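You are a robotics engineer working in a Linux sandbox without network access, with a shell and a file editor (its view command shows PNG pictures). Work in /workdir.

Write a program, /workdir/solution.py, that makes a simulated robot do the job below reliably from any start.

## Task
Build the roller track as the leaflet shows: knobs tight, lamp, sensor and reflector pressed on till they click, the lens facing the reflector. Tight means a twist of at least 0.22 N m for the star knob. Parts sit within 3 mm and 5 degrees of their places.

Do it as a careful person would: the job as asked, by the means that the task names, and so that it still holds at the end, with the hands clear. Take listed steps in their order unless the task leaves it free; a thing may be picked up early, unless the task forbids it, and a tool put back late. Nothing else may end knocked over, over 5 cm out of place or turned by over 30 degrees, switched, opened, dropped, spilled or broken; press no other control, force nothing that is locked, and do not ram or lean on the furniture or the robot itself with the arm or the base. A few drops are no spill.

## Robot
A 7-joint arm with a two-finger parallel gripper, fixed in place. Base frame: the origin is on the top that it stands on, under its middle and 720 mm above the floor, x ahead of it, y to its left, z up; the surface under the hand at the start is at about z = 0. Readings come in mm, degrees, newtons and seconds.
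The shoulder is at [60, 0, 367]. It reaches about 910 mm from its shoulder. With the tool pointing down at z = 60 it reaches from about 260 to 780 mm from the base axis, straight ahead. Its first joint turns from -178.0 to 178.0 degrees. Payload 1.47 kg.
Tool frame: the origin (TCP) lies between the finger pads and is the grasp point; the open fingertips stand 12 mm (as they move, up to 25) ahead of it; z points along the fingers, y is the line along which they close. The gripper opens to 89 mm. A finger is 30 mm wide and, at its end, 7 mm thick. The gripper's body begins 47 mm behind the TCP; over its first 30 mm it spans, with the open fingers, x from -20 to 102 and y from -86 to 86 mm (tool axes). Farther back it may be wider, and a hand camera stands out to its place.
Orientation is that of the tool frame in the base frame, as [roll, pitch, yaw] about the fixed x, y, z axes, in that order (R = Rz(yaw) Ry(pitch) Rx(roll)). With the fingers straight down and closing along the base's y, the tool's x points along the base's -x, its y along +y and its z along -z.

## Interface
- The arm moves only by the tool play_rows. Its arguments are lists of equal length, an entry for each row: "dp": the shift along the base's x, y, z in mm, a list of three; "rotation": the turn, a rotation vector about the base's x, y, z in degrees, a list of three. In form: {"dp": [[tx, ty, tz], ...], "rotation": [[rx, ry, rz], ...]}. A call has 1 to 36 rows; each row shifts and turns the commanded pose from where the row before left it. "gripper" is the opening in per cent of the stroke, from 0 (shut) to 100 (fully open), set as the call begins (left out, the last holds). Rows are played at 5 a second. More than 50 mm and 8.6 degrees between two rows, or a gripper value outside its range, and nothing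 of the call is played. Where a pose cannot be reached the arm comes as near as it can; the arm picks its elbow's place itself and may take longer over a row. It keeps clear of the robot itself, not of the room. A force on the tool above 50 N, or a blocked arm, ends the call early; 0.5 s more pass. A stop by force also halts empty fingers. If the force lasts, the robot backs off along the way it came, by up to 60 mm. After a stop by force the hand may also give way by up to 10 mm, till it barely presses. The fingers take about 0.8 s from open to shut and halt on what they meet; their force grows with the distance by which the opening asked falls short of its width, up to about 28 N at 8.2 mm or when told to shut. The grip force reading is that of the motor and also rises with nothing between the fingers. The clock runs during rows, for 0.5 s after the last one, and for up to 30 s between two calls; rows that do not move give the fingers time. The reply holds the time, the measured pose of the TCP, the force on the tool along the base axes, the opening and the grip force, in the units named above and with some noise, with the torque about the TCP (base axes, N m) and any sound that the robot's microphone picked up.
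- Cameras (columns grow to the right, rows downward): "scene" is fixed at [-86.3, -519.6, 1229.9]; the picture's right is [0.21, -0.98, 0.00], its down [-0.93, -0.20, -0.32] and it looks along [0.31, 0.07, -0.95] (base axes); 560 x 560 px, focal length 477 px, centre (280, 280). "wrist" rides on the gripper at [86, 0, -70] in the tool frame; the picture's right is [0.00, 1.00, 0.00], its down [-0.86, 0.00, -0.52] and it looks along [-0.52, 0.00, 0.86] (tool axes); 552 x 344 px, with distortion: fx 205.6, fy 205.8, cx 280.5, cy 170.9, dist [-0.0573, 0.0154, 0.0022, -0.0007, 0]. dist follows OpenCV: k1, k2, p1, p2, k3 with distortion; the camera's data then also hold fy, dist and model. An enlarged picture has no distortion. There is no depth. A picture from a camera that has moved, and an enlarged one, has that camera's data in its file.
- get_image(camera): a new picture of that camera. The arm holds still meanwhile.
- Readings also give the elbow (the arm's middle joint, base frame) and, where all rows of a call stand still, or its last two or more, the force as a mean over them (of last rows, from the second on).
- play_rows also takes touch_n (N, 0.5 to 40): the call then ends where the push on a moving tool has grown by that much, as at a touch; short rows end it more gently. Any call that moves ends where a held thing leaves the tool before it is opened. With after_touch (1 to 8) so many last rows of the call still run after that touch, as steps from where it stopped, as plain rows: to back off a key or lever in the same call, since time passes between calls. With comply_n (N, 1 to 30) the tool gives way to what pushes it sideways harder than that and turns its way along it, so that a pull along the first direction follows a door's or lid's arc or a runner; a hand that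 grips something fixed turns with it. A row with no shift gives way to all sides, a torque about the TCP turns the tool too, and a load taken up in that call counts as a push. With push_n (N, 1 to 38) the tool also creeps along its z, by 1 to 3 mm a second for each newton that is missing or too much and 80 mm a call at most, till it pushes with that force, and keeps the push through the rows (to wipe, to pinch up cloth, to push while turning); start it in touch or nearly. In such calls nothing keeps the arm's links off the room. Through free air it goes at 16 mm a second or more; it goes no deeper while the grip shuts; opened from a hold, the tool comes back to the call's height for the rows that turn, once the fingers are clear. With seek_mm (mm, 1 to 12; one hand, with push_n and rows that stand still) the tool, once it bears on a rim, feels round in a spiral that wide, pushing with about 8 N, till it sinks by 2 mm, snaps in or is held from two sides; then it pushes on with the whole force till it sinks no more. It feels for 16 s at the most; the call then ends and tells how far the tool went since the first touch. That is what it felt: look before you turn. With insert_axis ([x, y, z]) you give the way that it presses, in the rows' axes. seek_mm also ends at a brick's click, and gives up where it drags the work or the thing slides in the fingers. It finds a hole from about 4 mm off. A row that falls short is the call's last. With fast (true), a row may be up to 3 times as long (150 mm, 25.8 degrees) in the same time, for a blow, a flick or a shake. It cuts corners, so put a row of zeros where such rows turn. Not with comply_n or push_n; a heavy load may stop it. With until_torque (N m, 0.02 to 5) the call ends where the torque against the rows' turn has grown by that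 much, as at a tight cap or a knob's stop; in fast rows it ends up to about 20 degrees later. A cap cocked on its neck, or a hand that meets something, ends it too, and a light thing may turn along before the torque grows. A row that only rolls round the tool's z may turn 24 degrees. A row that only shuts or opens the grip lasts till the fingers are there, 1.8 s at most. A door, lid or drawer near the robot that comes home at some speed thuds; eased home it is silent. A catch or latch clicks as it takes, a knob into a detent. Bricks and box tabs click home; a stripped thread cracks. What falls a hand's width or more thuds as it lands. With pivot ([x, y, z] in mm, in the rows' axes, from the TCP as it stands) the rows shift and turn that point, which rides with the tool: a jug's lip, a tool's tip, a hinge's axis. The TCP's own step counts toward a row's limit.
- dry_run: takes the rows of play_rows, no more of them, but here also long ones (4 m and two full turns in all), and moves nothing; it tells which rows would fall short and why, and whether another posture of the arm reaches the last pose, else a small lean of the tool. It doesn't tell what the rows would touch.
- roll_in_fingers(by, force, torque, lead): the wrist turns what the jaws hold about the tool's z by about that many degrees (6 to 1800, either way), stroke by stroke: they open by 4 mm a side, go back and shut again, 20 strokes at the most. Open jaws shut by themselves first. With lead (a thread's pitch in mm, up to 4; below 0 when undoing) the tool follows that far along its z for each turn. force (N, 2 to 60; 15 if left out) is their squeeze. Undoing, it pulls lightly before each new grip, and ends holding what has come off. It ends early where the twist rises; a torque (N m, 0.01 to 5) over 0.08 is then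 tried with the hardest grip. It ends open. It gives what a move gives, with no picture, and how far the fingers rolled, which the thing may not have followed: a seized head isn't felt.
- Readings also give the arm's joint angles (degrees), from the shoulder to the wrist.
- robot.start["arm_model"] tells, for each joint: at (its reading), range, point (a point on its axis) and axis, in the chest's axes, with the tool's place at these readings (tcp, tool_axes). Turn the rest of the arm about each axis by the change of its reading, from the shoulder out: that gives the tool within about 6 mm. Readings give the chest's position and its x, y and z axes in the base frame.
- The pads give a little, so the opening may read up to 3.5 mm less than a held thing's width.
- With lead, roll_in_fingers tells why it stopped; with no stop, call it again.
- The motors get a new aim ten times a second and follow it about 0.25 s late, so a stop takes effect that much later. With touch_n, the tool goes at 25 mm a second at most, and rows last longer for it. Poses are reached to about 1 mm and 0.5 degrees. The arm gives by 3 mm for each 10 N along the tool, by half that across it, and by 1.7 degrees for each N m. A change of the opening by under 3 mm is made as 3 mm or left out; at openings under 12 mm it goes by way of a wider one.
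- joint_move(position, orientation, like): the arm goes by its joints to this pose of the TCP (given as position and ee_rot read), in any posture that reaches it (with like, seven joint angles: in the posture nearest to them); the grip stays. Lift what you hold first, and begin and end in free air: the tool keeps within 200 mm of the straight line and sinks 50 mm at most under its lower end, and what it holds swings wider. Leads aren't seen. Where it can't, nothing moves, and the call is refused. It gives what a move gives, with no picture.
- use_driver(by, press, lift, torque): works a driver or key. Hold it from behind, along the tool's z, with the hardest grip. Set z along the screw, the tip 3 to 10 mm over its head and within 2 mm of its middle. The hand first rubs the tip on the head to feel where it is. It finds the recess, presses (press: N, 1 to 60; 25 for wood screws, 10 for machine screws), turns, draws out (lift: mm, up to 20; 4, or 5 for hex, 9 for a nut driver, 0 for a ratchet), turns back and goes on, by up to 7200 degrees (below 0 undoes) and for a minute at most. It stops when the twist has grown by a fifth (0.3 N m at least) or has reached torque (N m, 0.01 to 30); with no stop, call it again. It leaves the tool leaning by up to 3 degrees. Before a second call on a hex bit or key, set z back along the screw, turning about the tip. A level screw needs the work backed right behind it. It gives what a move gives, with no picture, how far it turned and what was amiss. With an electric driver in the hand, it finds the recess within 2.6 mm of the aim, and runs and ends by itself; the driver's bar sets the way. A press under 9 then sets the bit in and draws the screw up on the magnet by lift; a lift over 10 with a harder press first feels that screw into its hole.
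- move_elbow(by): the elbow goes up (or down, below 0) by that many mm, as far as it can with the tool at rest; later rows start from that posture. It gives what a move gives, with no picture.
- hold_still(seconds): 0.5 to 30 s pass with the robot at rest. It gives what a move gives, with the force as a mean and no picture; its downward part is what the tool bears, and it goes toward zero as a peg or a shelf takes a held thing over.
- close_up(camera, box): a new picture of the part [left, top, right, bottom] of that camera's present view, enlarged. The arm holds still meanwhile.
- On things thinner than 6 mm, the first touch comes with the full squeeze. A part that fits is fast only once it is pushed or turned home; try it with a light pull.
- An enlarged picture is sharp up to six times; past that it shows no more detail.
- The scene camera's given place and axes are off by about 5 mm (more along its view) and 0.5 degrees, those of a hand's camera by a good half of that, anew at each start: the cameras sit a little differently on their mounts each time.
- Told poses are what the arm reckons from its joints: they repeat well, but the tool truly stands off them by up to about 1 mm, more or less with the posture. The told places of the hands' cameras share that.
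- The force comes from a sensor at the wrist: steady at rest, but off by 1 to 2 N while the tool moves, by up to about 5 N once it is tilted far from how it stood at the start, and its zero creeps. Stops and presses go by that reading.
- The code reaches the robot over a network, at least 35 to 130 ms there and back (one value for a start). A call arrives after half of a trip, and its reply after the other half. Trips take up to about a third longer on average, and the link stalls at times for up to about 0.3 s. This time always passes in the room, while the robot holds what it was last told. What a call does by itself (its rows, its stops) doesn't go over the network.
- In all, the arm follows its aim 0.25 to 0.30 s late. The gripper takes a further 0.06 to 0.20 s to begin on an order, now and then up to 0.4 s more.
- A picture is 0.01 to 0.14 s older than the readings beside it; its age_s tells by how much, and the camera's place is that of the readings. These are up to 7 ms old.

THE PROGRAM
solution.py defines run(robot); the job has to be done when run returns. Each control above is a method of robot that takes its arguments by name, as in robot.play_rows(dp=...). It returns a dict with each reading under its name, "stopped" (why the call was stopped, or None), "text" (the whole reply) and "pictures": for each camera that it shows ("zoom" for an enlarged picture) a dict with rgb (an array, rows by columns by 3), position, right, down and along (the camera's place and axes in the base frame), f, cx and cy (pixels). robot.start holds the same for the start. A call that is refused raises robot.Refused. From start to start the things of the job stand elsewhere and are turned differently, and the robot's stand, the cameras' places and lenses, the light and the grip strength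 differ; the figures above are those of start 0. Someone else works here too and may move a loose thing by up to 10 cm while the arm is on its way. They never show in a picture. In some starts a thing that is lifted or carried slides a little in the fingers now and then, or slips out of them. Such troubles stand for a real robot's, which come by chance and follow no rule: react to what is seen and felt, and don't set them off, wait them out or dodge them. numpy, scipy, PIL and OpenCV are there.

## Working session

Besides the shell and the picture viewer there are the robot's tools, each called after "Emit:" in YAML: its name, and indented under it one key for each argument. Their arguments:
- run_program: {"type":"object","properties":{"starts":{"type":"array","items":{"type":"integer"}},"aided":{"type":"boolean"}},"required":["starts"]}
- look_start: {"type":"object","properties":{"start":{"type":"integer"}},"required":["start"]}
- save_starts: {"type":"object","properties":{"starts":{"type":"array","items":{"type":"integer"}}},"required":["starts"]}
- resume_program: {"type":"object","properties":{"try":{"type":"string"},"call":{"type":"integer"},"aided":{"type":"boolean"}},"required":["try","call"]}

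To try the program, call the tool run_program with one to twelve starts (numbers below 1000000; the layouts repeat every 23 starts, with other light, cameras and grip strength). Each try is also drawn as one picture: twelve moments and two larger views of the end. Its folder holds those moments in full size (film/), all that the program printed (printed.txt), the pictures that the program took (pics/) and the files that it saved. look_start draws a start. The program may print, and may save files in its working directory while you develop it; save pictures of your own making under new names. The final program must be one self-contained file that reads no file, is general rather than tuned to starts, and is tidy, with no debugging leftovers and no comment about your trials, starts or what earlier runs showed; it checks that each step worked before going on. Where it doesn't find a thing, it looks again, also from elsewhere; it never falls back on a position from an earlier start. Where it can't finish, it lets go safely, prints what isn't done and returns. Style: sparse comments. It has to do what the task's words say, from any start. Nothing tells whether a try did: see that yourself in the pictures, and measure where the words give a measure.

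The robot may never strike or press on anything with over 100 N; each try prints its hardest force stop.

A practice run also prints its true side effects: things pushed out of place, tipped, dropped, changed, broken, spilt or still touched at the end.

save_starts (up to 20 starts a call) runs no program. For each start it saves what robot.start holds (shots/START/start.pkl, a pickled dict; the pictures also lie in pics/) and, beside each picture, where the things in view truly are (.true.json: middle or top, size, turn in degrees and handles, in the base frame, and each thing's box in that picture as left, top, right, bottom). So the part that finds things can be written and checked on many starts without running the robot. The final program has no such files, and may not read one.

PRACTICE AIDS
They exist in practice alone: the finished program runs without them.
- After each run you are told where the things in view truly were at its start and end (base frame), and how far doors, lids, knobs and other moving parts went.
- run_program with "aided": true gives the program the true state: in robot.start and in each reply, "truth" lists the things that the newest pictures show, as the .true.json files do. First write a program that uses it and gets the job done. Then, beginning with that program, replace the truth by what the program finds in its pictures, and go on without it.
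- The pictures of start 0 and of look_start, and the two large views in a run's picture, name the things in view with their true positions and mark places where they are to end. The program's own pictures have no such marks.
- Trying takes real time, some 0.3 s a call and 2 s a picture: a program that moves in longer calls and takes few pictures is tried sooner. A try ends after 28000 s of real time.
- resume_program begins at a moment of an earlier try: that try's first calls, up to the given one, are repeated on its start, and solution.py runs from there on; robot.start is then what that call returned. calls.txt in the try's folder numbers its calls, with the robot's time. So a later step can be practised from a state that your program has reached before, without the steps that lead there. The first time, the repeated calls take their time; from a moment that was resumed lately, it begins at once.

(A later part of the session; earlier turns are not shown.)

View /workdir/tmp/a.png

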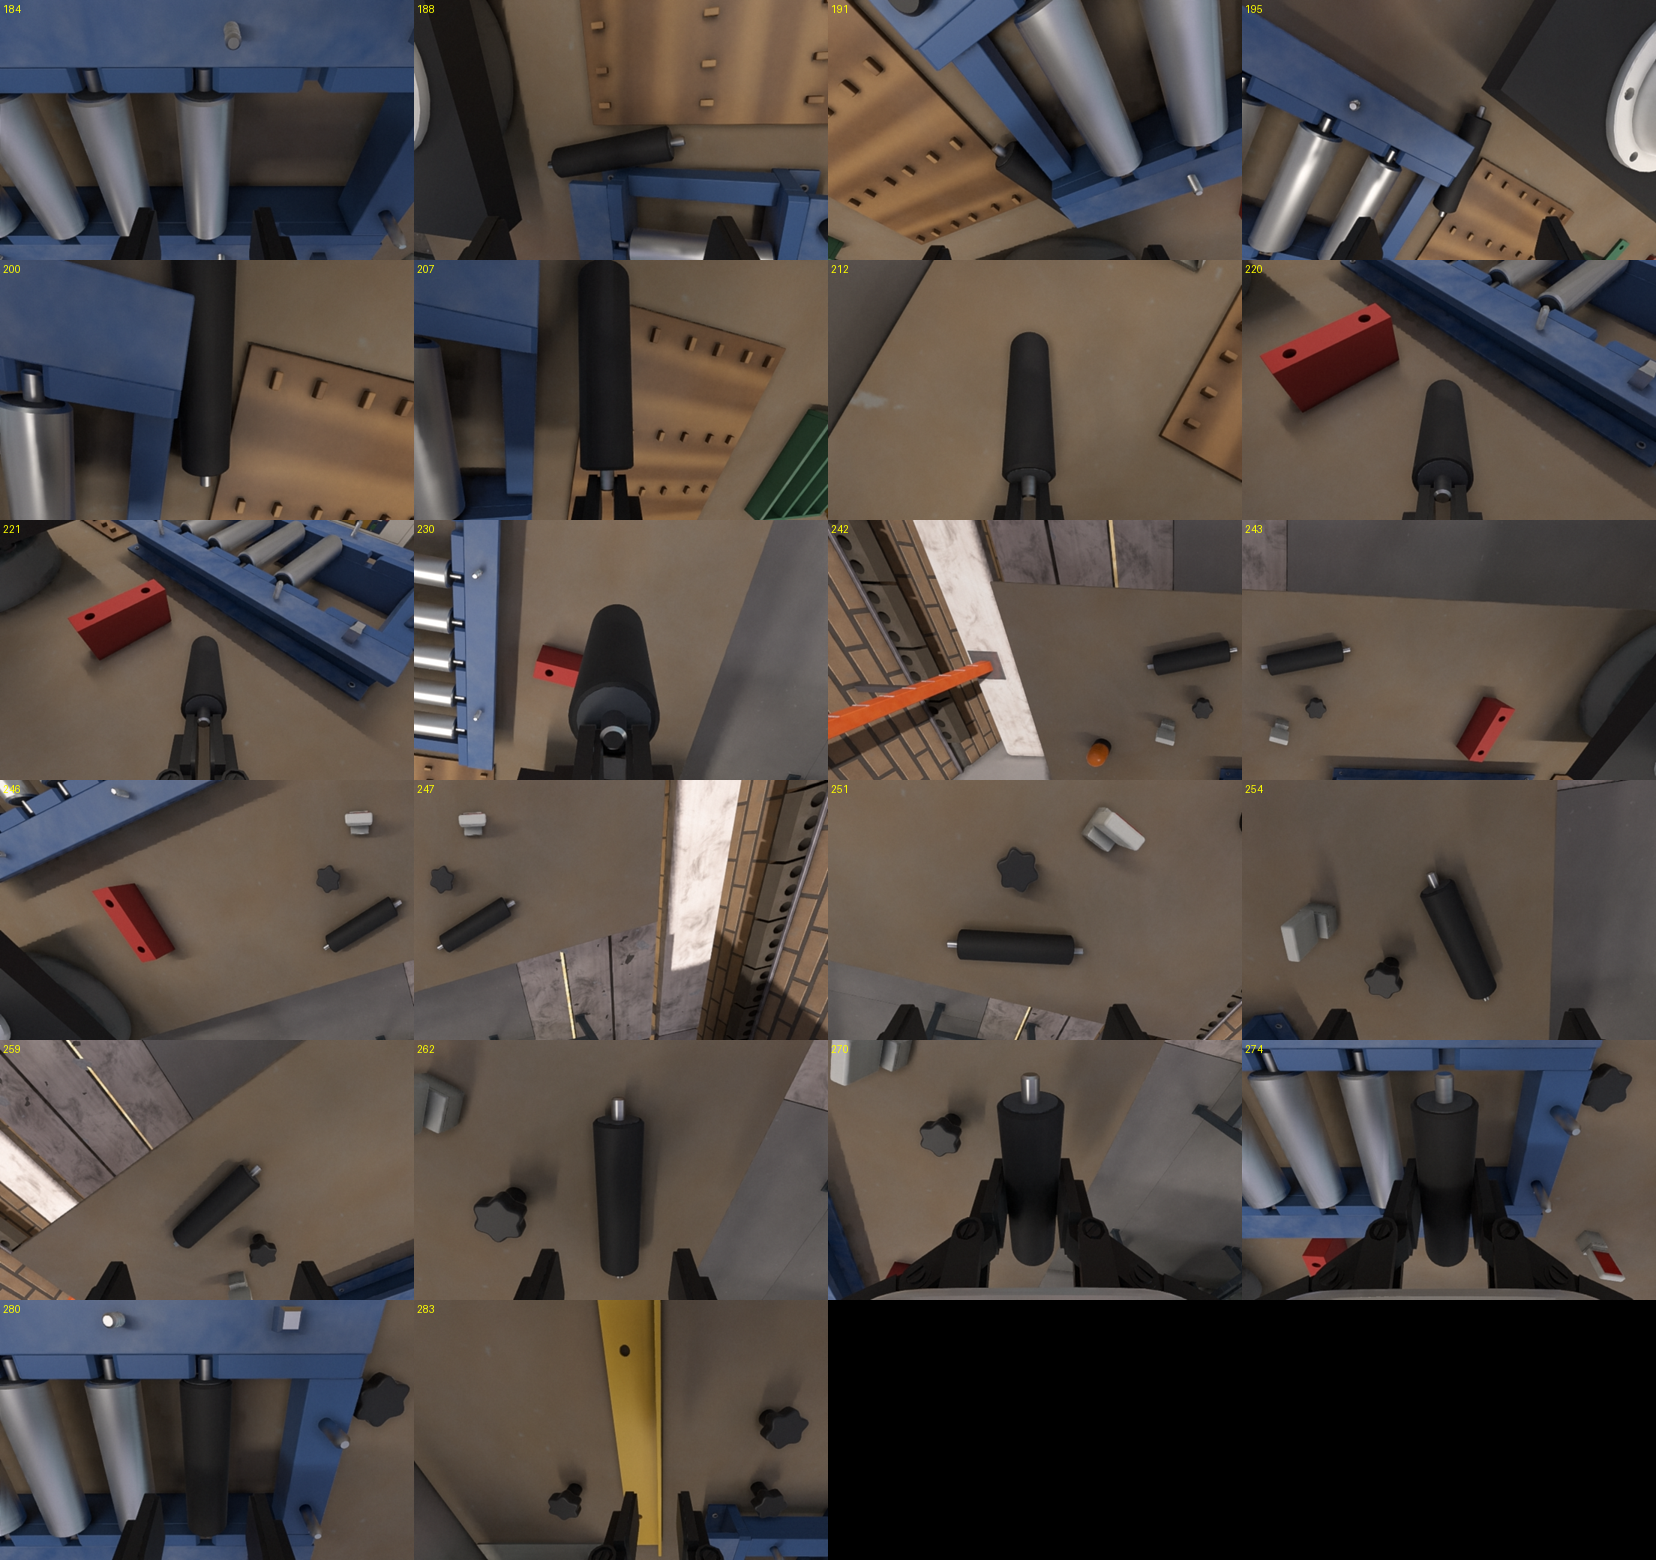

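```bash
cd /workdir && sed -n 1,330p src/f_plan.py
```

```text
# ---------------------------------------------------------------- planning

BACK_OFF = 75.0
REGRIP, DRAG, RIGHTING = 6.0, 7.0, 25.0  # the costs of setting a part down anew, of dragging it, and of each turn toward upright
ROUGH = 11.0
STEEPEST = 58.0


class Hold:
    """Where the pads take a part: a point, the line across (or the axis of a round piece), the width there,
    and how far the fingertips pass that point. A hold with a max_tilt is good for fitting the part.
    Its style is "flat", "round", "rough" (the part may turn as the fingers shut) or "scrape" (they slide on the table)."""

    def __init__(self, centre, line, width, bites, cost=0.0, max_tilt=-1, style="flat"):
        self.centre, self.line, self.width = np.array(centre, float), line, width
        self.bites, self.cost, self.max_tilt, self.style = bites, cost, max_tilt, style
        self.least = 8 if style == "rough" else 0.6 * width
        self.floor = -2 if style == "scrape" else 1.9


ROLLER_HOLDS = [Hold((x, 0, 0), X, 30, (11, 8, 5.5), abs(x) / 10, 30 if abs(x) < 30 else -1, "round")
                for x in (0, 15, -15, 32, -32, 47, -47)]
ROLLER_HOLDS += [Hold((x, 0, 0), X, 8, (9, 6), abs(x) / 10, style="round") for x in (72.5, -72.5, 75, -75)]
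HOLDS = {
    "steel roller": ROLLER_HOLDS,
    "brake roller": ROLLER_HOLDS,
    "guide rail": [Hold((x, -20, 14), Y, 4, (5, 2, -1, -4), abs(x) / 12, -1 if x else 48) for x in (0, 25, -25, 50, -50)]
    + [Hold((x, 12, 1.5), Z, 3, (8, 4), abs(x) / 12) for x in (0, 40, -40)]
    + [Hold((x, 0, 5.5), unit((0, 4, -1)), 45.4, [1.3], 5 + abs(x) / 12, style="scrape") for x in (0, 30, -30)],
    "star knob": [Hold((0, 0, 28), Z, 30, (6, 3, 0.5), 0, 24, "round"), Hold((0, 0, 24), Z, 30, (12, 6), 0.5, style="round"),
                  Hold((0, 0, 9), Z, 16, (6, 3), style="round")],
    "end stop": [Hold((x, 0, 30), Y, 24, (16, 10, 4, 0), abs(x) / 10, -1 if x else 24) for x in (0, 20, -20, 42, -42)]
    + [Hold((x, 0, 22.5), Z, 45, (8, 4), 1) for x in (15, -15)],
    "reflector": [Hold((0, 0.1, 41), Y, 9, (15, 11, 7, 3), 0, 30), Hold((0, 0, 36), X, 30, (12, 7, 3), 1),
                  Hold((0, 0, 40), Z, 26, (12, 7), 2.5, style="round")],
    "light sensor": [Hold((0, 0, 38), X, 22, (18, 13, 8, 3), 0, 30), Hold((0, 1.8, 33), Y, 35, (12, 7, 3), 1),
                     Hold((0, 0, 36), Z, 30, (12, 7), 2.5, style="round")],
    "signal lamp": [Hold((0, 0, 28), Z, 30, (10, 7, 4), 0, 24, "round")],
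}
SYMMETRY = {"steel roller": 180, "brake roller": 180, "end stop": 180, "star knob": 15, "signal lamp": 15}


def rough_holds(thing, yaw):
    """Holds across the top of a small part's outline, for where it lies wedged."""
    if thing.is_long:
        return
    points = part_points(thing.kind, True)
    depths = (points @ thing.T[2, :3]).max() - points @ thing.T[2, :3]
    for way, depth in itertools.product(yaw + np.arange(0, 180, 15), (26, 19, 13, 8)):
        axes = thing.T[:3, :3].T @ turn(Z, way)
        top = points[depths < depth] @ axes
        low, high = top.min(0), top.max(0)
        yield Hold(axes @ (low + high) / 2, axes[:, 0], high[0] - low[0], [depth / 2], ROUGH + (26 - depth) / 3, style="rough")


def crowding(gap):
    return 8 / gap - 1 if gap > 0.7 else np.inf


def strain(q):
    """The cost of a posture with the wrist nearly straight, where the arm winds itself up, or with the elbow shut."""
    return 2 * ramp(q[5], 22, -8) + ramp(q[3], 171, 177) + max(0, abs(q[6]) - 130) / 30


def tool_poses(kind, in_hand, place):
    """The tool's poses that put a held part at a place."""
    in_hand = unrolled(in_hand, -Z) if "roller" in kind else in_hand
    return [place @ flat(0, 0, 0, yaw) @ inv(in_hand) for yaw in range(0, 360, SYMMETRY.get(kind, 360))]


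class Grasp:
    """The tool's pose and opening for taking a part, and the rest on which the part can then be set down."""

    def __init__(self, T, hold, opening, in_hand, direct, rest, lift, cost):
        self.T, self.hold, self.opening, self.in_hand = T, hold, opening, in_hand
        self.direct, self.rest, self.lift, self.cost = direct, rest, lift, cost

    @property
    def above(self):
        return shifted(self.T, -BACK_OFF * self.T[:3, 2])


class World:
    """What is known of the table, and which moves it allows."""

    def __init__(self, kin, frame, ground, fixtures):
        self.kin, self.frame, self.ground = kin, frame, ground
        self.fixtures = [(STAND, np.eye(4))] + fixtures
        self.things = []
        self.hardships = {}

    @property
    def middle(self):
        return put(self.frame, (40, 0, 0))

    def bodies(self, *without):
        return [(FRAME_BULK, self.frame), *self.fixtures] + [(t.bulk, t.T) for t in self.things if t not in without]

    def loose(self, kind=None):
        return [t for t in self.things if not t.fitted and kind in (None, t.kind)]

    def in_frame(self, thing):
        return clearance(thing.points, [(FRAME_SPACE, self.frame)], 1) < 0

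    def missing(self, kind):
        return KINDS[kind].count - sum(t.kind == kind for t in self.things)

    def masks(self):
        return [body for body in self.fixtures if body[0] is not TRAY_BULK]

    def lookalikes(self, kind, *without):
        """The pieces of known things that have a kind's colours."""
        tones = KINDS[kind].tones.replace("white", "steel").split()
        return [(s, t.T) for t in self.things if t not in without
                for s in t.shape.solids if s.tone.replace("white", "steel") in tones]

    def search(self, views, kind, centre, half, count, *without):
        """Where parts of a kind may lie, best first. Known things are blanked out, unless that leaves nothing clear."""
        found, alike = [], self.lookalikes(kind, *without)
        for masks in [alike, []] if alike else [[]]:
            chart = Chart(views, centre, half, 3 if half < 250 else 4, self.masks() + masks)
            found += search(chart, kind, self.bodies(*without), count, self.ground.holds(chart.xy))
            if any(t.score > KINDS[kind].clear for t in found):
                break
        return sorted(found, key=lambda t: -t.score)

    def intrusion(self, points):
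        """How deep the points reach into things that have no name."""
        return max(0.0, (self.ground.chart.at(self.ground.clutter, points) - points[:, 2]).max())

    def posture(self, T, seed=None):
        q = self.kin.solve(T, seed) if self.kin.may_reach(T) else None
        if q is None:
            return None
        forearm = np.linspace(*self.kin.forward(q)[1][[3, 5]], 8)
        return q if clearance(forearm, self.fixtures[1:], 70) > 65 else None

    def elbow_room(self, T):
        return clearance(T[None, :3, 3], [body for body in self.fixtures if body[0] is WALL], 300)

    def reaches(self, *poses):
        return all(self.posture(T) is not None for T in poses)

    def is_free(self, T, opening=STROKE):
        return self.reaches(T) and clearance(put(T, hand_points(opening, False)), self.bodies(), 20) >= 20

    def viewpoints(self, point):
        """Tool poses and openings with which the camera sees a point from three sides."""
        offset = point - self.kin.shoulder
        for spins in ((-115, -70, -160), (0, 35, -35), (115, 70, 160)):
            for side, spin, lean, distance in itertools.product((0, 20, -20), spins, (0, 18, -18, 34, 48), (140, 200)):
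                T = self.kin.from_polar(heading(offset), norm(offset[:2]), point[2], side, -lean, spin) @ pose((25, 0, -distance))
                in_sight = clearance(np.linspace(put(T, CAMERA), point, 20)[:-3], self.masks(), 8) >= 8
                if opening := in_sight and next((w for w in (STROKE, 20) if self.is_free(T, w)), None):
                    yield T, opening
                    break

    def hardship(self, thing, target):
        """The least that fitting a part at a target costs. Near the shoulder, the hand has to be tilted for it."""
        key, hold, best = target.tobytes(), HOLDS[thing.kind][0], 9.0
        if key not in self.hardships:
            square = pose(hold.centre, DOWN @ turn(Z, 90 * ((hold.line @ X == 1) != (hold.style == "round"))))
            tilts = sorted(range(-hold.max_tilt, hold.max_tilt + 1, 6), key=abs)
            for tilt, yaw, bite in itertools.product(tilts, (0, 180), hold.bites):
                if abs(tilt) / 10 < best - 0.3:
                    tool = square @ flat(0, 0, 0, yaw) @ pose(R=turn(Y, tilt)) @ pose((0, 0, bite - tip_depth(hold.width)))
                    cost = self.seating(thing, inv(tool), hold.width, target)[0]
                    best = min(best, cost + abs(tilt) / 10 + (hold.bites[0] - bite) / 4)
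            self.hardships[key] = best
        return self.hardships[key]

    def stances(self, thing, hardship, worst):
        """Rows of (cost, hold, tool axes, lean, slide along the pads, whether good for fitting, rest), cheapest first."""
        rows, axes, level = [], thing.T[:3, :3], thing.rest[1]
        for hold in [*HOLDS[thing.kind], *rough_holds(thing, heading(self.frame[:3, 0]))]:
            line, leans, tilts = axes @ hold.line, range(-36, 37, 6), range(-180, 180, 6)
            slides = (0, 4, -4, 8, -8, 12, -12) if level else [0] if thing.is_long else (0, 7, -7)
            if hold.style == "rough":
                across, leans, tilts = [(line, 0), (-line, 0)], (0, 12, -12), range(-48, 49, 12)
                slides = (0, 4, -4, 8, -8, 12, -12)
            elif hold.style == "round" and abs(line[2]) > 0.7:
                off_lobes = 0.06 * (thing.kind == "star knob")
                across = [(axes @ turn(Z, a) @ Y, off_lobes * abs(wrap(a, 60))) for a in range(0, 360, 15)]
                leans = range(-18, 19, 6)
            elif hold.style == "round":
                across = [(s * turn(line, a) @ unit(np.cross(line, Z)), abs(a) / 12) for a in range(-32, 33, 8) for s in (1, -1)]
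                leans = [0]
            else:
                across = [(line, 0), (-line, 0)] * int(abs(line[2]) < 0.7)
                leans = [0] if hold.style == "scrape" else leans
            for (y, cost), tilt in itertools.product(across, tilts):
                z = -Z if hold.style == "rough" else unit(np.cross(y, np.cross(y, axes @ (Z + 0.001 * X))))
                R = np.c_[np.cross(y, z), y, z] @ turn(Y, tilt)
                slant = angle(R[:, 2], -Z + y[2] * y)
                if slant > STEEPEST:
                    continue
                reach = {"rough": 0, "scrape": STEEPEST + 7}.get(hold.style, STEEPEST)
                rests = [rest for rest in KINDS[thing.kind].rests if reach and angle(R[:, 2] @ axes, rest[0]) < reach]
                rest = min(rests + [(-axes[2], level + 0.01)], key=lambda rest: rest[1])
                cost += hold.cost + slant / 10 + RIGHTING * rest[1] + 4 * abs(y @ axes @ rest[0]) * (level > 0)
                for lean, slide in itertools.product(leans, slides) if cost - hardship < worst else ():
                    fits = abs(tilt) <= hold.max_tilt and not slide
                    extra = abs(lean) / 5 + (lean / 12) ** 2 + abs(slide) / 4 + (-hardship if fits else REGRIP)
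                    rows.append((cost + extra, hold, R, lean, slide, fits, rest))
        return sorted(rows, key=lambda row: row[0])

    def grasp(self, thing, target=None, ignore=(), near=None, worst=36.0):
        """The best way to take a thing; direct if it can be fitted at the target in that grip."""
        bodies = [(bulk, T) for bulk, T in self.bodies(thing, *ignore) + thing.felt
                  if norm(put(T, bulk.centre) - thing.centre) < bulk.radius + 380]
        best, seats, hardship = None, {}, 0 if target is None else self.hardship(thing, target)
        worst += RIGHTING * thing.rest[1]
        for cost, hold, R, lean, slide, fits, rest in self.stances(thing, hardship, worst):
            if cost >= worst:
                break
            square, hand = pose(put(thing.T, hold.centre), R), hand_points(round(hold.width))
            if near is not None:
                cost += min(angle(R[:, 0], near[:3, 0]) / 100, 0.8)
            for bite in hold.bites:
                offset = pose((slide, 0, bite - tip_depth(hold.width)))
                T, in_hand = square @ pose(R=turn(X, lean)) @ offset, inv(square @ offset) @ thing.T
                total = cost + (hold.bites[0] - bite) / 4 + 5 * sum(row_count(T, failed, 10) < 1.5 for failed in thing.failed)
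                if total >= worst or not self.kin.may_reach(T):
                    continue
                shut = put(T, hand)
                if shut[:, 2].min() < hold.floor or total + crowding(clearance(shut[::5], bodies, 8)) >= worst:
                    continue
                drop = max(0, 1.9 - put(tool_poses(thing.kind, in_hand, resting(thing.kind, rest[0]))[0], hand)[:, 2].min())
                if drop > 6 or clearance(hand_points(round(hold.width) + 9), [(thing.shape, in_hand)], 2) < 1.4:
                    continue
                total += drop / 2
                direct = fits and target is not None
                if direct:
                    key = id(hold), bite, *(in_hand[:3, :3] @ hold.line if hold.style == "round" else in_hand.ravel()).round(2)
                    if key not in seats:
                        seats[key] = self.seating(thing, in_hand, hold.width, target)[0]
                    direct = seats[key] < REGRIP
                    total += seats[key] if direct else REGRIP + hardship
                fit_cost, opening = self.entry(thing, T, hold.width, bodies, worst - total) if total < worst else (0, None)
                if opening is None:
                    continue
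                q = self.posture(T)
                if q is None or self.posture(shifted(T, -BACK_OFF * T[:3, 2]), q) is None:
                    break
                lift_cost, lift = self.exit(thing, T, shut, q, bodies, 0.15 * (hold.style == "rough"))
                total += fit_cost + lift_cost + strain(q)
                if total < worst:
                    worst, best = total, Grasp(T, hold, opening, in_hand, direct, rest, lift, total)
        return best

    def entry(self, thing, T, width, bodies, worst):
        """The cost and the opening with which the fingers get down round a thing."""
        best = worst, None
        shut = clearance(put(T, hand_points(round(width))), bodies, 8)
        for spare in (22, 32, 14, 9) if crowding(shut) < worst else ():
            opening = round(width + spare)
            points = swept(put(T, hand_points(opening)), -T[:3, 2], [0, 7, 16, 30, 50, BACK_OFF])
            own = clearance(points[points[:, 2] < 120], [(thing.bulk, thing.T)], 8)
            cost = 0.5 * crowding(own + 1) + (spare != 22) * 0.1
            if cost < best[0]:
                cost += crowding(clearance(points, bodies, shut)) + min(self.intrusion(points), 80) / 10
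                cost += min(self.intrusion(put(T, hand_points(opening + 22, False))), 40) / 25
                best = min(best, (cost, opening), key=lambda pair: pair[0])
        return best

    def exit(self, thing, T, hand, q, bodies, give):
        """The cost and the shifts of the lift: where something is close over or beside the part, it moves aside on the way."""
        body = thing.points + give * (thing.centre - thing.points)
        body = body[gaps(body, bodies, 1) > 0]  # a peg may stand in it
        points, best = np.vstack([hand[::2], body]), (np.inf, None)
        needed = clearance(points, bodies, 2) - 1
        asides = [9 * Z + turn(Z, yaw) @ X * distance for distance in (4, 10, 18, 32) for yaw in range(0, 360, 45)]
        can_rise, shares = clearance(swept(points, Z, (3, 6, 9)), bodies, 2) >= needed, np.linspace(0, 1, 4)
        for aside in [9 * Z] + asides:
            first = 9 * Z if can_rise else aside / 4
            cost = norm(aside[:2]) / 16 + 2.5 * sum(norm(aside - snag) < 8 for snag in thing.snags)
            if cost < best[0] - 0.3 and clearance(swept(points + first, aside - first, shares), bodies, 2) >= needed:
                gap = clearance(swept(points + aside, Z, np.arange(3, 58, 3)), bodies, 7)
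                cost += crowding(gap + 1) if gap > 0 else 7 - 6 * gap if gap > -1.8 else np.inf
                top = aside + (BACK_OFF - 9) * Z
                if cost < best[0] and (raised := self.posture(shifted(T, top), q)) is not None:
                    best = min(best, (cost + 3 * ramp(raised[3], 171, 177), (first, aside, top)), key=lambda pair: pair[0])
        return best

    def fingertips(self, thing):
        """The tool's poses with the shut fingertips on top of a thing, the most upright first."""
        bodies, hand, body, poses = self.bodies(thing), hand_points(0), thing.points, []
        offsets = np.outer((0, 25, -25, 50, -50), X) if thing.is_long else np.outer((0, 17, -17), Z)
        if thing.kind == "guide rail" and thing.is_upright:
            offsets = [(0, 12, 0), (0, 18, 0), (50, 14, 0), (-50, 14, 0)]
        leans = [(0, 0), *itertools.product((15, 30, 42), range(0, 360, 45))]
        for (lean, swing), offset, yaw in itertools.product(leans, offsets, (90, 270, 0, 180)):
            spot = put(thing.T, thing.shape.centre + offset)
            spot[2] = body[norm((body - spot)[:, :2]) < 14, 2].max(initial=3)
            R = turn(turn(Z, swing) @ X, lean) @ turn(Z, heading(thing.T[:3, 0]) + yaw) @ DOWN
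            T = pose(spot, R) @ pose((0, 0, -tip_depth(0)))
            T = shifted(T, Z * (spot[2] - put(T, hand)[:, 2].min()))
            if clearance(swept(put(T, hand), Z, range(0, 51, 10)), bodies, 4) > 3 and self.reaches(T, shifted(T, 50 * Z)):
                poses.append(T)
                if len(poses) > 15:
                    break
        return poses

    def drag(self, thing, target, worst):
        """The tool's pose and the shift that best drag a thing to where it is easier to grip, or None.
        Rubber clings and small things topple or roll, so for them that is a last resort."""
        bodies, body, best = self.bodies(thing), thing.points, None
        price = DRAG * (1 + (thing.kind == "brake roller") + 2 * (not thing.is_long)) + 4 * thing.drags
        if body[:, 2].min() > 9 or worst < price + 1:
            return None
        needed, starts = clearance(body, bodies, 1) - 2, self.fingertips(thing)
        along, square = heading(thing.T[:3, 0]), heading(self.frame[:3, 0])
        for yaw in [along, along + 180, *(square + np.arange(0, 360, 30))]:
            if thing.is_long and thing.kind != "guide rail" and abs(wrap(yaw - along, 180)) > 7:
                continue
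            for shift in np.outer((25, 45, 70, 100), turn(Z, yaw) @ X):
                cost, moved = price + norm(shift) / 40, Thing(thing.kind, shifted(thing.T, shift))
                moved.bumps = [(moved.centre, body) for body in thing.felt]
                if cost >= worst or clearance(swept(body, shift, np.linspace(0.1, 1, 16)), bodies, 1) < needed:
                    break
                T = next((T for T in starts if self.reaches(shifted(T, shift), shifted(T, shift + 50 * Z))
                          and clearance(swept(put(T, hand_points(0)), shift, np.linspace(0, 1, 8)), bodies, 4) > 3), None)
                if T is None or not self.ground.holds(moved.points).all():
                    break
                if grasp := self.grasp(moved, target, [thing], worst=min(worst - cost, 18)):
                    worst, best = cost + max(grasp.cost - RIGHTING * thing.rest[1], 0) - 0.3, (T, shift)
        return best

    def obstacle(self, thing, target, worst):
        """The loose neighbour whose removal would make a thing much easier to take, or None."""
```

```bash
cd /workdir && sed -n 331,700p src/f_plan.py
```

```text
        body = thing.points
        apart = {other: clearance(body, [(other.bulk, other.T)], 70) for other in self.loose() if other is not thing}
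        near = [other for other in sorted(apart, key=apart.get) if apart[other] < 70]
        for other in near[:3] if worst > 20 else ():
            if self.grasp(thing, target, [other], worst=min(worst - 14, 12)) and self.grasp(other, worst=14):
                return other
        return None

    def seat_cost(self, thing, T, width):
        """How hard it is for the hand to come down to a pose and let go there, and the last joint's angle."""
        q = self.posture(T)
        above = None if q is None else self.posture(shifted(T, 45 * Z), q)
        if above is None:
            return np.inf, 0
        points = swept(put(T, hand_points(round(width) + 10)), Z, [0, 12, 30])
        cramped = ramp(np.minimum(above - self.kin.limits[:, 0], self.kin.limits[:, 1] - above)[:6].min(), 3, 0)
        return crowding(1 + clearance(points, self.bodies(thing), 7)) / 3 + 1.5 * cramped, q[6]

    def seating(self, thing, in_hand, width, target, near=None):
        """The cost and the tool's pose for fitting a held part at the target; the cost is infinite if it can't be."""
        if thing.kind == "star knob":
            T, span = self.stroke(thing, in_hand, target)
            return (240 / span - 1) / 2 if span else np.inf, T
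        rows = []
        for T in tool_poses(thing.kind, in_hand, target):
            cost, roll = self.seat_cost(thing, T, width)
            rows.append((cost + max(0, abs(roll) - 110) / 30 + (0 if near is None else abs(roll - near) / 150), T))
        return min(rows, key=lambda row: row[0])

    def stroke(self, knob, in_hand, target):
        """The tool's pose at which the longest clockwise stroke on a knob begins, and that stroke's angle."""
        poses = tool_poses(knob.kind, in_hand, target)[::-1]
        step = 360 // len(poses)
        free = [self.seat_cost(knob, T, 34)[0] < 2 for T in poses] * 2
        runs = [(free[k:k + len(poses)] + [False]).index(False) - 1 for k in range(len(poses))]
        first = int(np.argmax(runs))
        span = int(np.clip(runs[first] * step // 60 * 60, 0, 240))
        return poses[(first + (runs[first] - span // step) // 2) % len(poses)], span

    def parking(self, thing, in_hand, grasp, target):
        """The tool's pose that sets a held part down on the bare table, where it is easy to take, and the part's; or None."""
        chart, bodies = self.ground.chart, self.bodies(thing)
        free = (self.ground.clutter == 0) & (self.ground.top > 0) & ~chart.covered(bodies, [2, 15, 30, TOP - 2, 80], 4)
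        free &= ~chart.covered([(FRAME_SPACE, self.frame)], [TOP + 2], 4)
        room = cv2.distanceTransform(free.astype("u1"), cv2.DIST_L2, 3) * chart.cell
        spots = chart.xy[::2, ::2][room[::2, ::2] > 30]
        outward, is_lying = spots - self.kin.shoulder[:2], grasp.rest[1] > 0
        handy = ((norm(spots - thing.centre[:2]) + norm(spots - self.frame[:2, 3])) / 300
                 + np.clip(np.abs(norm(outward) - 470 - 30 * is_lying) - 130 + 90 * is_lying, 0, None) / 15)
        rest = resting(thing.kind, grasp.rest[0])
        half = np.abs(put(rest, thing.shape.vertices)[:, :2]).max(0)
        spine = np.outer(np.linspace(-1, 1, 9), half - half.min())
        rows = []
        for yaw in range(0, 360, 15):
            least = chart.at(room, spots[:, None] + spine @ turn(Z, yaw)[:2, :2].T).min(1) - half.min()
            cost = handy + np.clip(60 - least, 0, None) / 8 + 4 * np.clip(unit(outward) @ turn(Z, yaw)[:2] @ rest[:3, 2], 0, 1)
            rows += [(cost[k], flat(*spots[k], 0, yaw) @ rest) for k in np.argsort(cost)[:900:10] if least[k] > 12]
        best, awkward = (np.inf, None), list(thing.bad_places)
        for cost, place in sorted(rows, key=lambda row: row[0]):
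            if cost >= best[0] or len(awkward) > 40:
                break
            if any(norm((place - other)[:3, 3]) < 50 and norm(rotvec(place @ inv(other))) < 25 for other in awkward):
                continue
            T = tool_poses(thing.kind, in_hand, place)[0]
            q = self.posture(T)
            if q is None or any(self.posture(shifted(T, BACK_OFF * away), q) is None for away in (Z, -T[:3, 2])):
                continue
            hand = put(T, hand_points(round(grasp.hold.width) + 20, False))
            points = np.vstack([swept(hand, Z, [0, 30, BACK_OFF]), swept(hand, -T[:3, 2], [30, BACK_OFF])])
            cost += 3 * crowding(clearance(points, bodies, 20) / 2.5) + self.intrusion(hand) / 10
            cost += abs(q[6]) / 150 + 3 * strain(q)
            if cost < best[0] - 0.2:
                if self.grasp(Thing(thing.kind, place), target, [thing], worst=5 - 5 * is_lying) is None:
                    awkward.append(place)
                    cost += 20
                best = min(best, (cost, (T, place)), key=lambda row: row[0])
        return best[1]

    def route(self, start, roll, goal, load, bodies):
        """The lowest clear path round the shoulder between two poses, for the load's points (tool frame), or None."""
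        q = self.kin.solve(goal)
        if q is None:
            return None
        a, b = self.kin.polar(start, roll), self.kin.polar(goal, q[6])

        def margins(poses):
            points = np.vstack([put(T, load) for T in poses])
            return np.array([min(clearance(points, bodies, 16), points[:, 2].min(), 16 - self.intrusion(points) / 4),
                             clearance(points, [body for body in bodies if body[0] is LEAFLET_BULK], 45)])

        needed = np.minimum(margins([start]), margins([goal])) - 1.5
        radii = (0, 280) if min(a[1], b[1]) < 270 else [0]
        ways = [(0, 0, 0), *itertools.product((120, 150, 190, 240, 300, 350, 410), radii, (0, 1))]
        for berth, (height, radius, bulge) in itertools.product((45, 14), ways):
            knots = [a, a.copy(), (a + b) / 2, b.copy(), b]
            for knot in knots[1:4]:
                knot[1:3] = np.maximum(knot[1:3], (radius, height))
            if bulge:
                knots[2][[1, 3, 4]] = 420, 0, 0
            line = [a]
            for u, v in zip(knots, knots[1:]):
                count = np.abs((v - u) * [np.radians(max(u[1], v[1])), 1, 1, 3, 3, 2.5]).max() / 24
                line += list(np.linspace(u, v, int(np.ceil(count)) + 1)[1:])
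            poses = [self.kin.from_polar(*x) for x in line[1:]] or [goal]
            if np.any(margins(poses) < np.minimum(needed, (16, berth))):
                continue
            seed = q
            for T in poses[:0:-2]:
                seed = self.posture(T, seed * [1, 1, 0, 1, 1, 1, 1])
                if seed is None and (seed := self.posture(T)) is None:
                    break
            else:
                return poses
        return None
```

```bash
cd /workdir && cat src/e_arm.py; cat src/z_dbg.py
```

```text
# ---------------------------------------------------------------- the arm

DOWN = np.diag([1.0, -1.0, -1.0])
STILL = [0.0, 0.0, 0.0]


class Kinematics:
    """The arm's joints, with the elbow kept upright."""

    def __init__(self, start):
        model = start["arm_model"]
        chest = pose(start["chest position"], np.array(start["chest axes"]).T)
        self.at = np.array(model["at"])
        self.points = put(chest, model["point"])
        self.axes = unit(np.array(model["axis"]) @ chest[:3, :3].T)
        self.tool = chest @ pose(model["tcp"], np.array(model["tool_axes"]).T)
        self.limits = np.array(model["range"]) + np.outer([5, 5, 5, 4, 20, 5, 12], [1, -1])
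        self.limits[3, 0] = 24
        self.shoulder = self.points[1]

    def forward(self, q):
        R, t, points, axes = np.eye(3), np.zeros(3), np.empty((7, 3)), np.empty((7, 3))
        for k in range(7):
            points[k], axes[k] = R @ self.points[k] + t, R @ self.axes[k]
            R = R @ turn(self.axes[k], q[k] - self.at[k])
            t = points[k] - R @ self.points[k]
        return pose(t, R) @ self.tool, points, axes

    def may_reach(self, T):
        wrist = T[:3, 3] - 247 * T[:3, 2] - self.shoulder
        return norm(wrist - 76 * unit(wrist - (wrist @ T[:3, 2]) * T[:3, 2])) < 655

    def solve(self, T, seed=None):
        """The joint angles for a pose, or None."""
        if seed is None:
            wrist = T[:3, 3] - 247 * T[:3, 2] - self.shoulder
            bend = np.degrees(np.arccos(np.clip((norm(wrist) - 76) / 660, 0.2, 0.97)))
            lift = 85 - bend - np.degrees(np.arcsin(unit(wrist)[2]))
            spin = wrap(heading(wrist) - heading(T[:3, 0]))
            q = np.array([heading(wrist), lift, 0, 2 * bend + 10, 0, max(170 - lift - 2 * bend, 25), spin])
        else:
            q = np.array(seed, float)
        for _ in range(25):
            now, points, axes = self.forward(q)
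            R = T[:3, :3] @ now[:3, :3].T
            error = np.r_[(T[:3, 3] - now[:3, 3]) / 300, (R - R.T)[[2, 0, 1], [1, 2, 0]] / 2]
            if np.abs(error).max() < 1e-3:
                return q if np.all((q > self.limits[:, 0]) & (q < self.limits[:, 1])) and np.trace(R) > 2 else None
            J = np.r_[np.cross(axes, now[:3, 3] - points).T / 300, axes.T]
            J[:, 2] *= 0.15
            step = J.T @ np.linalg.solve(J @ J.T + 1e-4 * np.eye(6), error)
            step[2] *= 0.15
            q += np.degrees(step) * min(1, 0.4 / np.abs(step).max())
        return None

    def polar(self, T, roll):
        """Bearing, radius, height, lean (two angles) and the spin nearest to the last joint's angle."""
        p = T[:3, 3] - self.shoulder * [1, 1, 0]
        R = turn(Z, -heading(p)) @ T[:3, :3]
        lean = unit(np.cross(-Z, R[:, 2])) * angle(-Z, R[:, 2])
        spin = -heading(Rotation.from_rotvec(-lean, degrees=True).apply(R[:, 0]))
        return np.array([heading(p), norm(p[:2]), p[2], lean[0], lean[1], roll + wrap(spin - roll)])

    def from_polar(self, bearing, radius, height, lean_x, lean_y, spin):
        lean = Rotation.from_rotvec([lean_x, lean_y, 0], degrees=True).as_matrix()
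        return flat(*self.shoulder[:2], 0, bearing) @ pose((radius, 0, height), lean @ turn(Z, -spin) @ DOWN)

    def perch(self, bearing, spin):
        """A pose high over the table, with the upper arm about upright."""
        return self.from_polar(bearing, 430, 380, 0, 0, spin)


def between(A, B, share):
    R = Rotation.from_rotvec(rotvec(B @ inv(A)) * share, degrees=True).as_matrix()
    return pose(A[:3, 3] + share * (B[:3, 3] - A[:3, 3]), R @ A[:3, :3])


def row_count(A, B, step):
    return max(norm(B[:3, 3] - A[:3, 3]) / step, norm(rotvec(B @ inv(A))) / 8.0)


class Arm:
    def __init__(self, robot):
        self.robot = robot
        self.state = robot.start
        self.kin = Kinematics(robot.start)
        self.mount = np.eye(4)
        self.table = np.zeros(3)
        self.camera = View(robot.start["pictures"]["wrist"])
        self.camera_place = inv(self.T) @ self.camera.told
        self.sounds = []

    @property
    def T(self):
        return pose(self.state["position"], Rotation.from_euler("xyz", self.state["ee_rot"], degrees=True).as_matrix())

    @property
    def joints(self):
        return np.array(self.state["joint angles"])

    @property
    def is_wound(self):
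        return abs(self.joints[2]) > 55 or abs(self.joints[4]) > 115

    @property
    def width(self):
        return self.state["grip_width"]

    @property
    def twist(self):
        """The clockwise twist that the hand gives."""
        return self.state["torque"][2]

    @property
    def force(self):
        return np.array(self.state.get("mean force", self.state["contact_force"]), float)

    @property
    def has_clicked(self):
        return any("snap" in sound or "click" in sound for sound in self.sounds)

    def call(self, name, **arguments):
        self.state = getattr(self.robot, name)(**arguments)
        self.sounds += [str(self.state["heard"])] if "heard" in self.state else []
        trace(self, name, arguments)
        return self.state["stopped"]

    def rows(self, shifts, turns=None, opening=None, **options):
        """Plays rows, in as many calls as they need; gives the reason of a stop."""
        shifts = np.array(shifts, float).reshape(-1, 3)
        turns = np.zeros_like(shifts) if turns is None else np.array(turns, float)
        if opening is not None:
            options["gripper"] = float(np.clip(100 * opening / STROKE, 0, 100))
        for k in np.array_split(np.arange(len(shifts)), (len(shifts) + 35) // 36):
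            if self.call("play_rows", dp=shifts[k].tolist(), rotation=turns[k].tolist(), **options):
                break
        return self.state["stopped"]

    def steps(self, path, step, start=None):
        """Rows along the poses, starting and ending gently."""
        path = [self.T if start is None else start, *path]
        marks = np.cumsum([0] + [row_count(a, b, step) + 1e-6 for a, b in zip(path, path[1:])])
        count = int(np.ceil(marks[-1]))
        pace = np.ones(count) if count < 3 else np.r_[0.4, np.ones(count), 0.4]
        poses = [path[0]]
        for mark in np.cumsum(pace) / pace.sum() * marks[-1]:
            k = min(np.searchsorted(marks, mark), len(path) - 1)
            poses.append(between(path[k - 1], path[k], (mark - marks[k - 1]) / (marks[k] - marks[k - 1])))
        return ([b[:3, 3] - a[:3, 3] for a, b in zip(poses, poses[1:])],
                [rotvec(b @ inv(a)) for a, b in zip(poses, poses[1:])])

    def follow(self, path, step=40, **options):
        return self.rows(*self.steps(path, step), **options)

    def push(self, force, rows=6, **options):
        return self.rows([STILL] * rows, push_n=force, insert_axis=[0, 0, -1], **options)

    def swivel(self, point, degrees, step, sink=0.0, **options):
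        """Turns the tool clockwise about the vertical through a point."""
        count = int(abs(degrees) / step - 0.01) + 1
        poses = [flat(*point[:2], -sink * k, -degrees * k) @ flat(*-point[:2]) @ self.T for k in np.linspace(0, 1, count + 1)]
        return self.rows(np.diff([T[:3, 3] for T in poses], axis=0), [-Z * degrees / count] * count, **options)

    def grip(self, opening):
        self.rows([STILL], opening=opening)

    def wait(self, seconds=0.5):
        self.call("hold_still", seconds=seconds)

    def reposture(self, T):
        """Swings the joints to the plain posture for a pose, in stages if it won't go at once."""
        for stages in (1, 2, 4):
            with contextlib.suppress(self.robot.Refused):
                for q in np.linspace(self.joints, self.kin.solve(T), stages + 1)[1:]:
                    stage = self.kin.forward(q)[0]
                    self.call("joint_move", position=stage[:3, 3].tolist(), like=q.tolist(),
                              orientation=Rotation.from_matrix(stage[:3, :3]).as_euler("xyz", degrees=True).tolist())
                return

    def picture(self, box):
        picture = self.robot.close_up(camera="wrist", box=[int(b) for b in box])["pictures"]["zoom"]
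        view = View(picture, self.mount, self.T, round(self.width))
        view.table = self.table
        record(picture, self)
        return view

    def look(self, points):
        """An enlarged picture that takes in the points, as far as the camera sees them."""
        self.camera.told = self.T @ self.camera_place
        size = self.camera.size
        pixels = np.clip(self.camera.project(points), 0, size)
        low, high = pixels.min(0), pixels.max(0)
        half = np.minimum(np.maximum((high - low) / 2 + 8, 30), (170, 130))
        half = np.minimum(np.maximum(half, half[::-1] * 0.7), size / 2)
        middle = np.clip((low + high) / 2, half, size - half)
        return self.picture([*(middle - half), *(middle + half)])
import pickle, time
SHOTS = []
JOB = []
SHORT = False
LOG = None
def log(*a):
    global LOG
    if LOG is None: LOG = open('log.txt', 'w')
    print(*a, file=LOG, flush=True)
def record(picture, arm):
    p = dict(picture); p['tool'] = arm.T; p['width'] = round(arm.width); p['mount'] = arm.mount.copy(); p['table'] = arm.table.copy(); p['t'] = arm.state['t']; p['truth'] = getattr(arm.robot, 'truth', None); p['held'] = JOB and JOB[0].held and (JOB[0].held.kind, JOB[0].in_hand)
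    log(f'    # picture {len(SHOTS)}')
    SHOTS.append(p)
def trace(arm, name, a):
    r = arm.state
    o = {k: (round(v, 1) if isinstance(v, float) else v) for k, v in a.items() if k not in ('dp', 'rotation', 'like', 'position', 'orientation')}
    d = np.round(np.sum(a['dp'], 0), 1).tolist() if 'dp' in a else ''
    extra = {k: v for k, v in r.items() if k not in ('stopped', 'text', 't', 'position', 'ee_rot', 'contact_force', 'torque', 'grip_width', 'gripper_force', 'joint angles', 'elbow', "joints allow a turn about the tool's z of", 'chest position', 'chest axes', 'truth', 'pictures', 'mean force', 'stops so far')}
    log(f"    . {r['t']} {name[:5]} {d} {o} p{r['position']} r{r['ee_rot']} F{r.get('mean force', r['contact_force'])} T{r['torque']} w{r['grip_width']}/{r['gripper_force']} q{np.round(r['joint angles']).astype(int).tolist()} {r['stopped'] or ''} {extra or ''}".replace(', ', ' '))
def dump():
    pickle.dump([p | dict(rgb=cv2.imencode('.webp', p['rgb'], [cv2.IMWRITE_WEBP_QUALITY, 101])[1]) for p in SHOTS], open('shots.pkl', 'wb'))
SHOWN = []
def show(v, items, blockers=()):
    im = v.rgb.copy()
    for shape, T in items:
        eye = put(inv(T), v.eye); P, _, _, _, _, con = shape.outline(eye, 6 * norm(eye - shape.centre) / v.f); P = put(T, P)
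        ok = ~v.hidden(P, blockers) & v.shows(P)
        for (a, b), c in zip(v.project(P[ok]), con[ok]):
            cv2.circle(im, (int(a * 16), int(b * 16)), 14, (0, 255, 0) if c else (255, 0, 255), -1, cv2.LINE_AA, 4)
    cv2.imwrite(f'fit{len(SHOTS) - 1:03d}.jpg', im[..., ::-1])
class Counted:
    truth = None
    def __init__(self, robot, n=0): self.r, self.n, self.start, self.Refused = robot, n, robot.start, robot.Refused
    def __getattr__(self, name):
        def f(**a):
            self.n += 1
            if self.n > 1500: raise RuntimeError('too many calls')
            r = getattr(self.r, name)(**a); self.truth = r.get('truth')
            return r
        return f
def checkpoint(job, k):
    w = job.world; views, clear = w.ground.chart.views, w.ground.chart.clear; w.ground.chart.views = w.ground.chart.clear = []
    d = dict(k=k, calls=job.arm.robot.n, frame=w.frame, ground=w.ground.__dict__ | dict(chart=w.ground.chart.__dict__), fixtures=[(b is LEAFLET_BULK, T) for b, T in w.fixtures[1:] if b is not WALL],
             things=[(t.kind, t.T, t.fitted) for t in w.things], mount=job.arm.mount, table=job.arm.table, start=job.arm.robot.start,
             steps=[w.things.index(s.thing) if s.thing else None for s in job.steps])
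    pickle.dump(d, open(f'state{k:02d}.pkl', 'wb')); log(f'STEP {k} {job.steps[k].kind if k < 16 else "end"} calls {job.arm.robot.n} t {job.arm.state["t"]}')
    w.ground.chart.views, w.ground.chart.clear = views, clear
def restore(robot, path):
    d = pickle.load(open(path, 'rb')); r = Counted(robot, d['calls']); r.start = d['start']; job = Job(r)
    job.arm.mount[:] = d['mount']; job.arm.table[:] = d['table']; job.arm.wait()
    job.world = world_from(d, job.kin); job.surveyed = True
    for s, k in zip(job.steps, d['steps']): s.thing = None if k is None else job.world.things[k]
    return job
def world_from(d, kin=None):
    g = Ground.__new__(Ground); g.__dict__ = dict(d['ground']); g.chart = Chart.__new__(Chart); g.chart.__dict__ = d['ground']['chart']; g.frame = d['ground'].get('frame', d['frame'])
    w = World(kin or Kinematics(d['start']), d['frame'], g, [(LEAFLET_BULK if l else TRAY_BULK, T) for l, T in d['fixtures']] + [(WALL, T) for l, T in d['fixtures'][:1] if l])
    for kind, T, fitted in d['things']:
        w.things.append(Thing(kind, T)); w.things[-1].fitted = fitted
    return w
RESUME = None
INJECT = {}
_move = Job.move
_rng = np.random.default_rng()
def _inject(self, path, step, **o):
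    if self.held and step == 32 and len(path) > 2 and INJECT.get(self.held.kind, 0) > 0 and _rng.random() < INJECT[self.held.kind]:
        INJECT[self.held.kind] -= 1 if INJECT[self.held.kind] >= 1 else 0.2
        k = _rng.integers(1, len(path)); log('INJECT', self.held.kind, k, len(path))
        _move(self, path[:k], step)
        self.arm.follow(path[k:k + 4], step, opening=self.arm.width + 14)
        self.arm.grip(0)
        self.check_grip()
    _move(self, path, step, **o)
Job.move = _inject
def run(robot):
    import traceback
    job = restore(robot, RESUME) if RESUME else Job(Counted(robot))
    JOB.append(job)
    try:
        job.build()
    except Exception as e:
        log(traceback.format_exc()); print('FAILED', repr(e)[:200], sum(bool(s.thing) for s in job.steps))
    try: job.finish()
    except Exception: log(traceback.format_exc())
    dump()
```

```bash
cd /workdir; grep -l -E "grasp (steel|brake) roller .*hold \[ ?-?7[25]" runs/0[12]*/log.txt runs/03*/log.txt 2>/dev/null | tr '\n' ' '; echo; ls runs/*/log.txt | wc -l; grep -E "grasp (steel|brake) roller .*hold \[ ?-?7[25]" runs/02[3-9]*/log.txt runs/03*/log.txt | cut -c1-190 | head -30
```

```text
runs/015_start2/log.txt runs/027_start38/log.txt runs/027_start39/log.txt runs/028_start48/log.txt runs/029_start57/log.txt runs/032_start80/log.txt 
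100
runs/027_start38/log.txt:  grasp brake roller cost 20.5 hold [75.  0.  0.] open 17 direct False z [-0.03  0.14 -0.99] rest 0
runs/027_start38/log.txt:  grasp brake roller cost 21.8 hold [75.  0.  0.] open 17 direct False z [-0.1   0.26 -0.96] rest 0
runs/027_start39/log.txt:  grasp steel roller cost 18.9 hold [75.  0.  0.] open 17 direct False z [-0.02 -0.27 -0.96] rest 0
runs/027_start39/log.txt:  grasp steel roller cost 18.0 hold [75.  0.  0.] open 17 direct False z [-0.01 -0.28 -0.96] rest 0
runs/028_start48/log.txt:  grasp steel roller cost 19.9 hold [-75.   0.   0.] open 17 direct False z [-0. -0. -1.] rest 0
runs/028_start48/log.txt:  grasp steel roller cost 18.5 hold [-75.   0.   0.] open 17 direct False z [-0. -0. -1.] rest 0
runs/029_start57/log.txt:  grasp brake roller cost 16.6 hold [72.5  0.   0. ] open 40 direct False z [ 0.03  0.15 -0.99] rest 0
runs/029_start57/log.txt:  grasp brake roller cost 16.8 hold [72.5  0.   0. ] open 40 direct False z [-0.02  0.14 -0.99] rest 0
runs/032_start80/log.txt:  grasp brake roller cost 16.5 hold [72.5  0.   0. ] open 40 direct False z [ 0.02  0.15 -0.99] rest 0
runs/032_start80/log.txt:  grasp brake roller cost 16.7 hold [72.5  0.   0. ] open 40 direct False z [-0.01  0.14 -0.99] rest 0
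```

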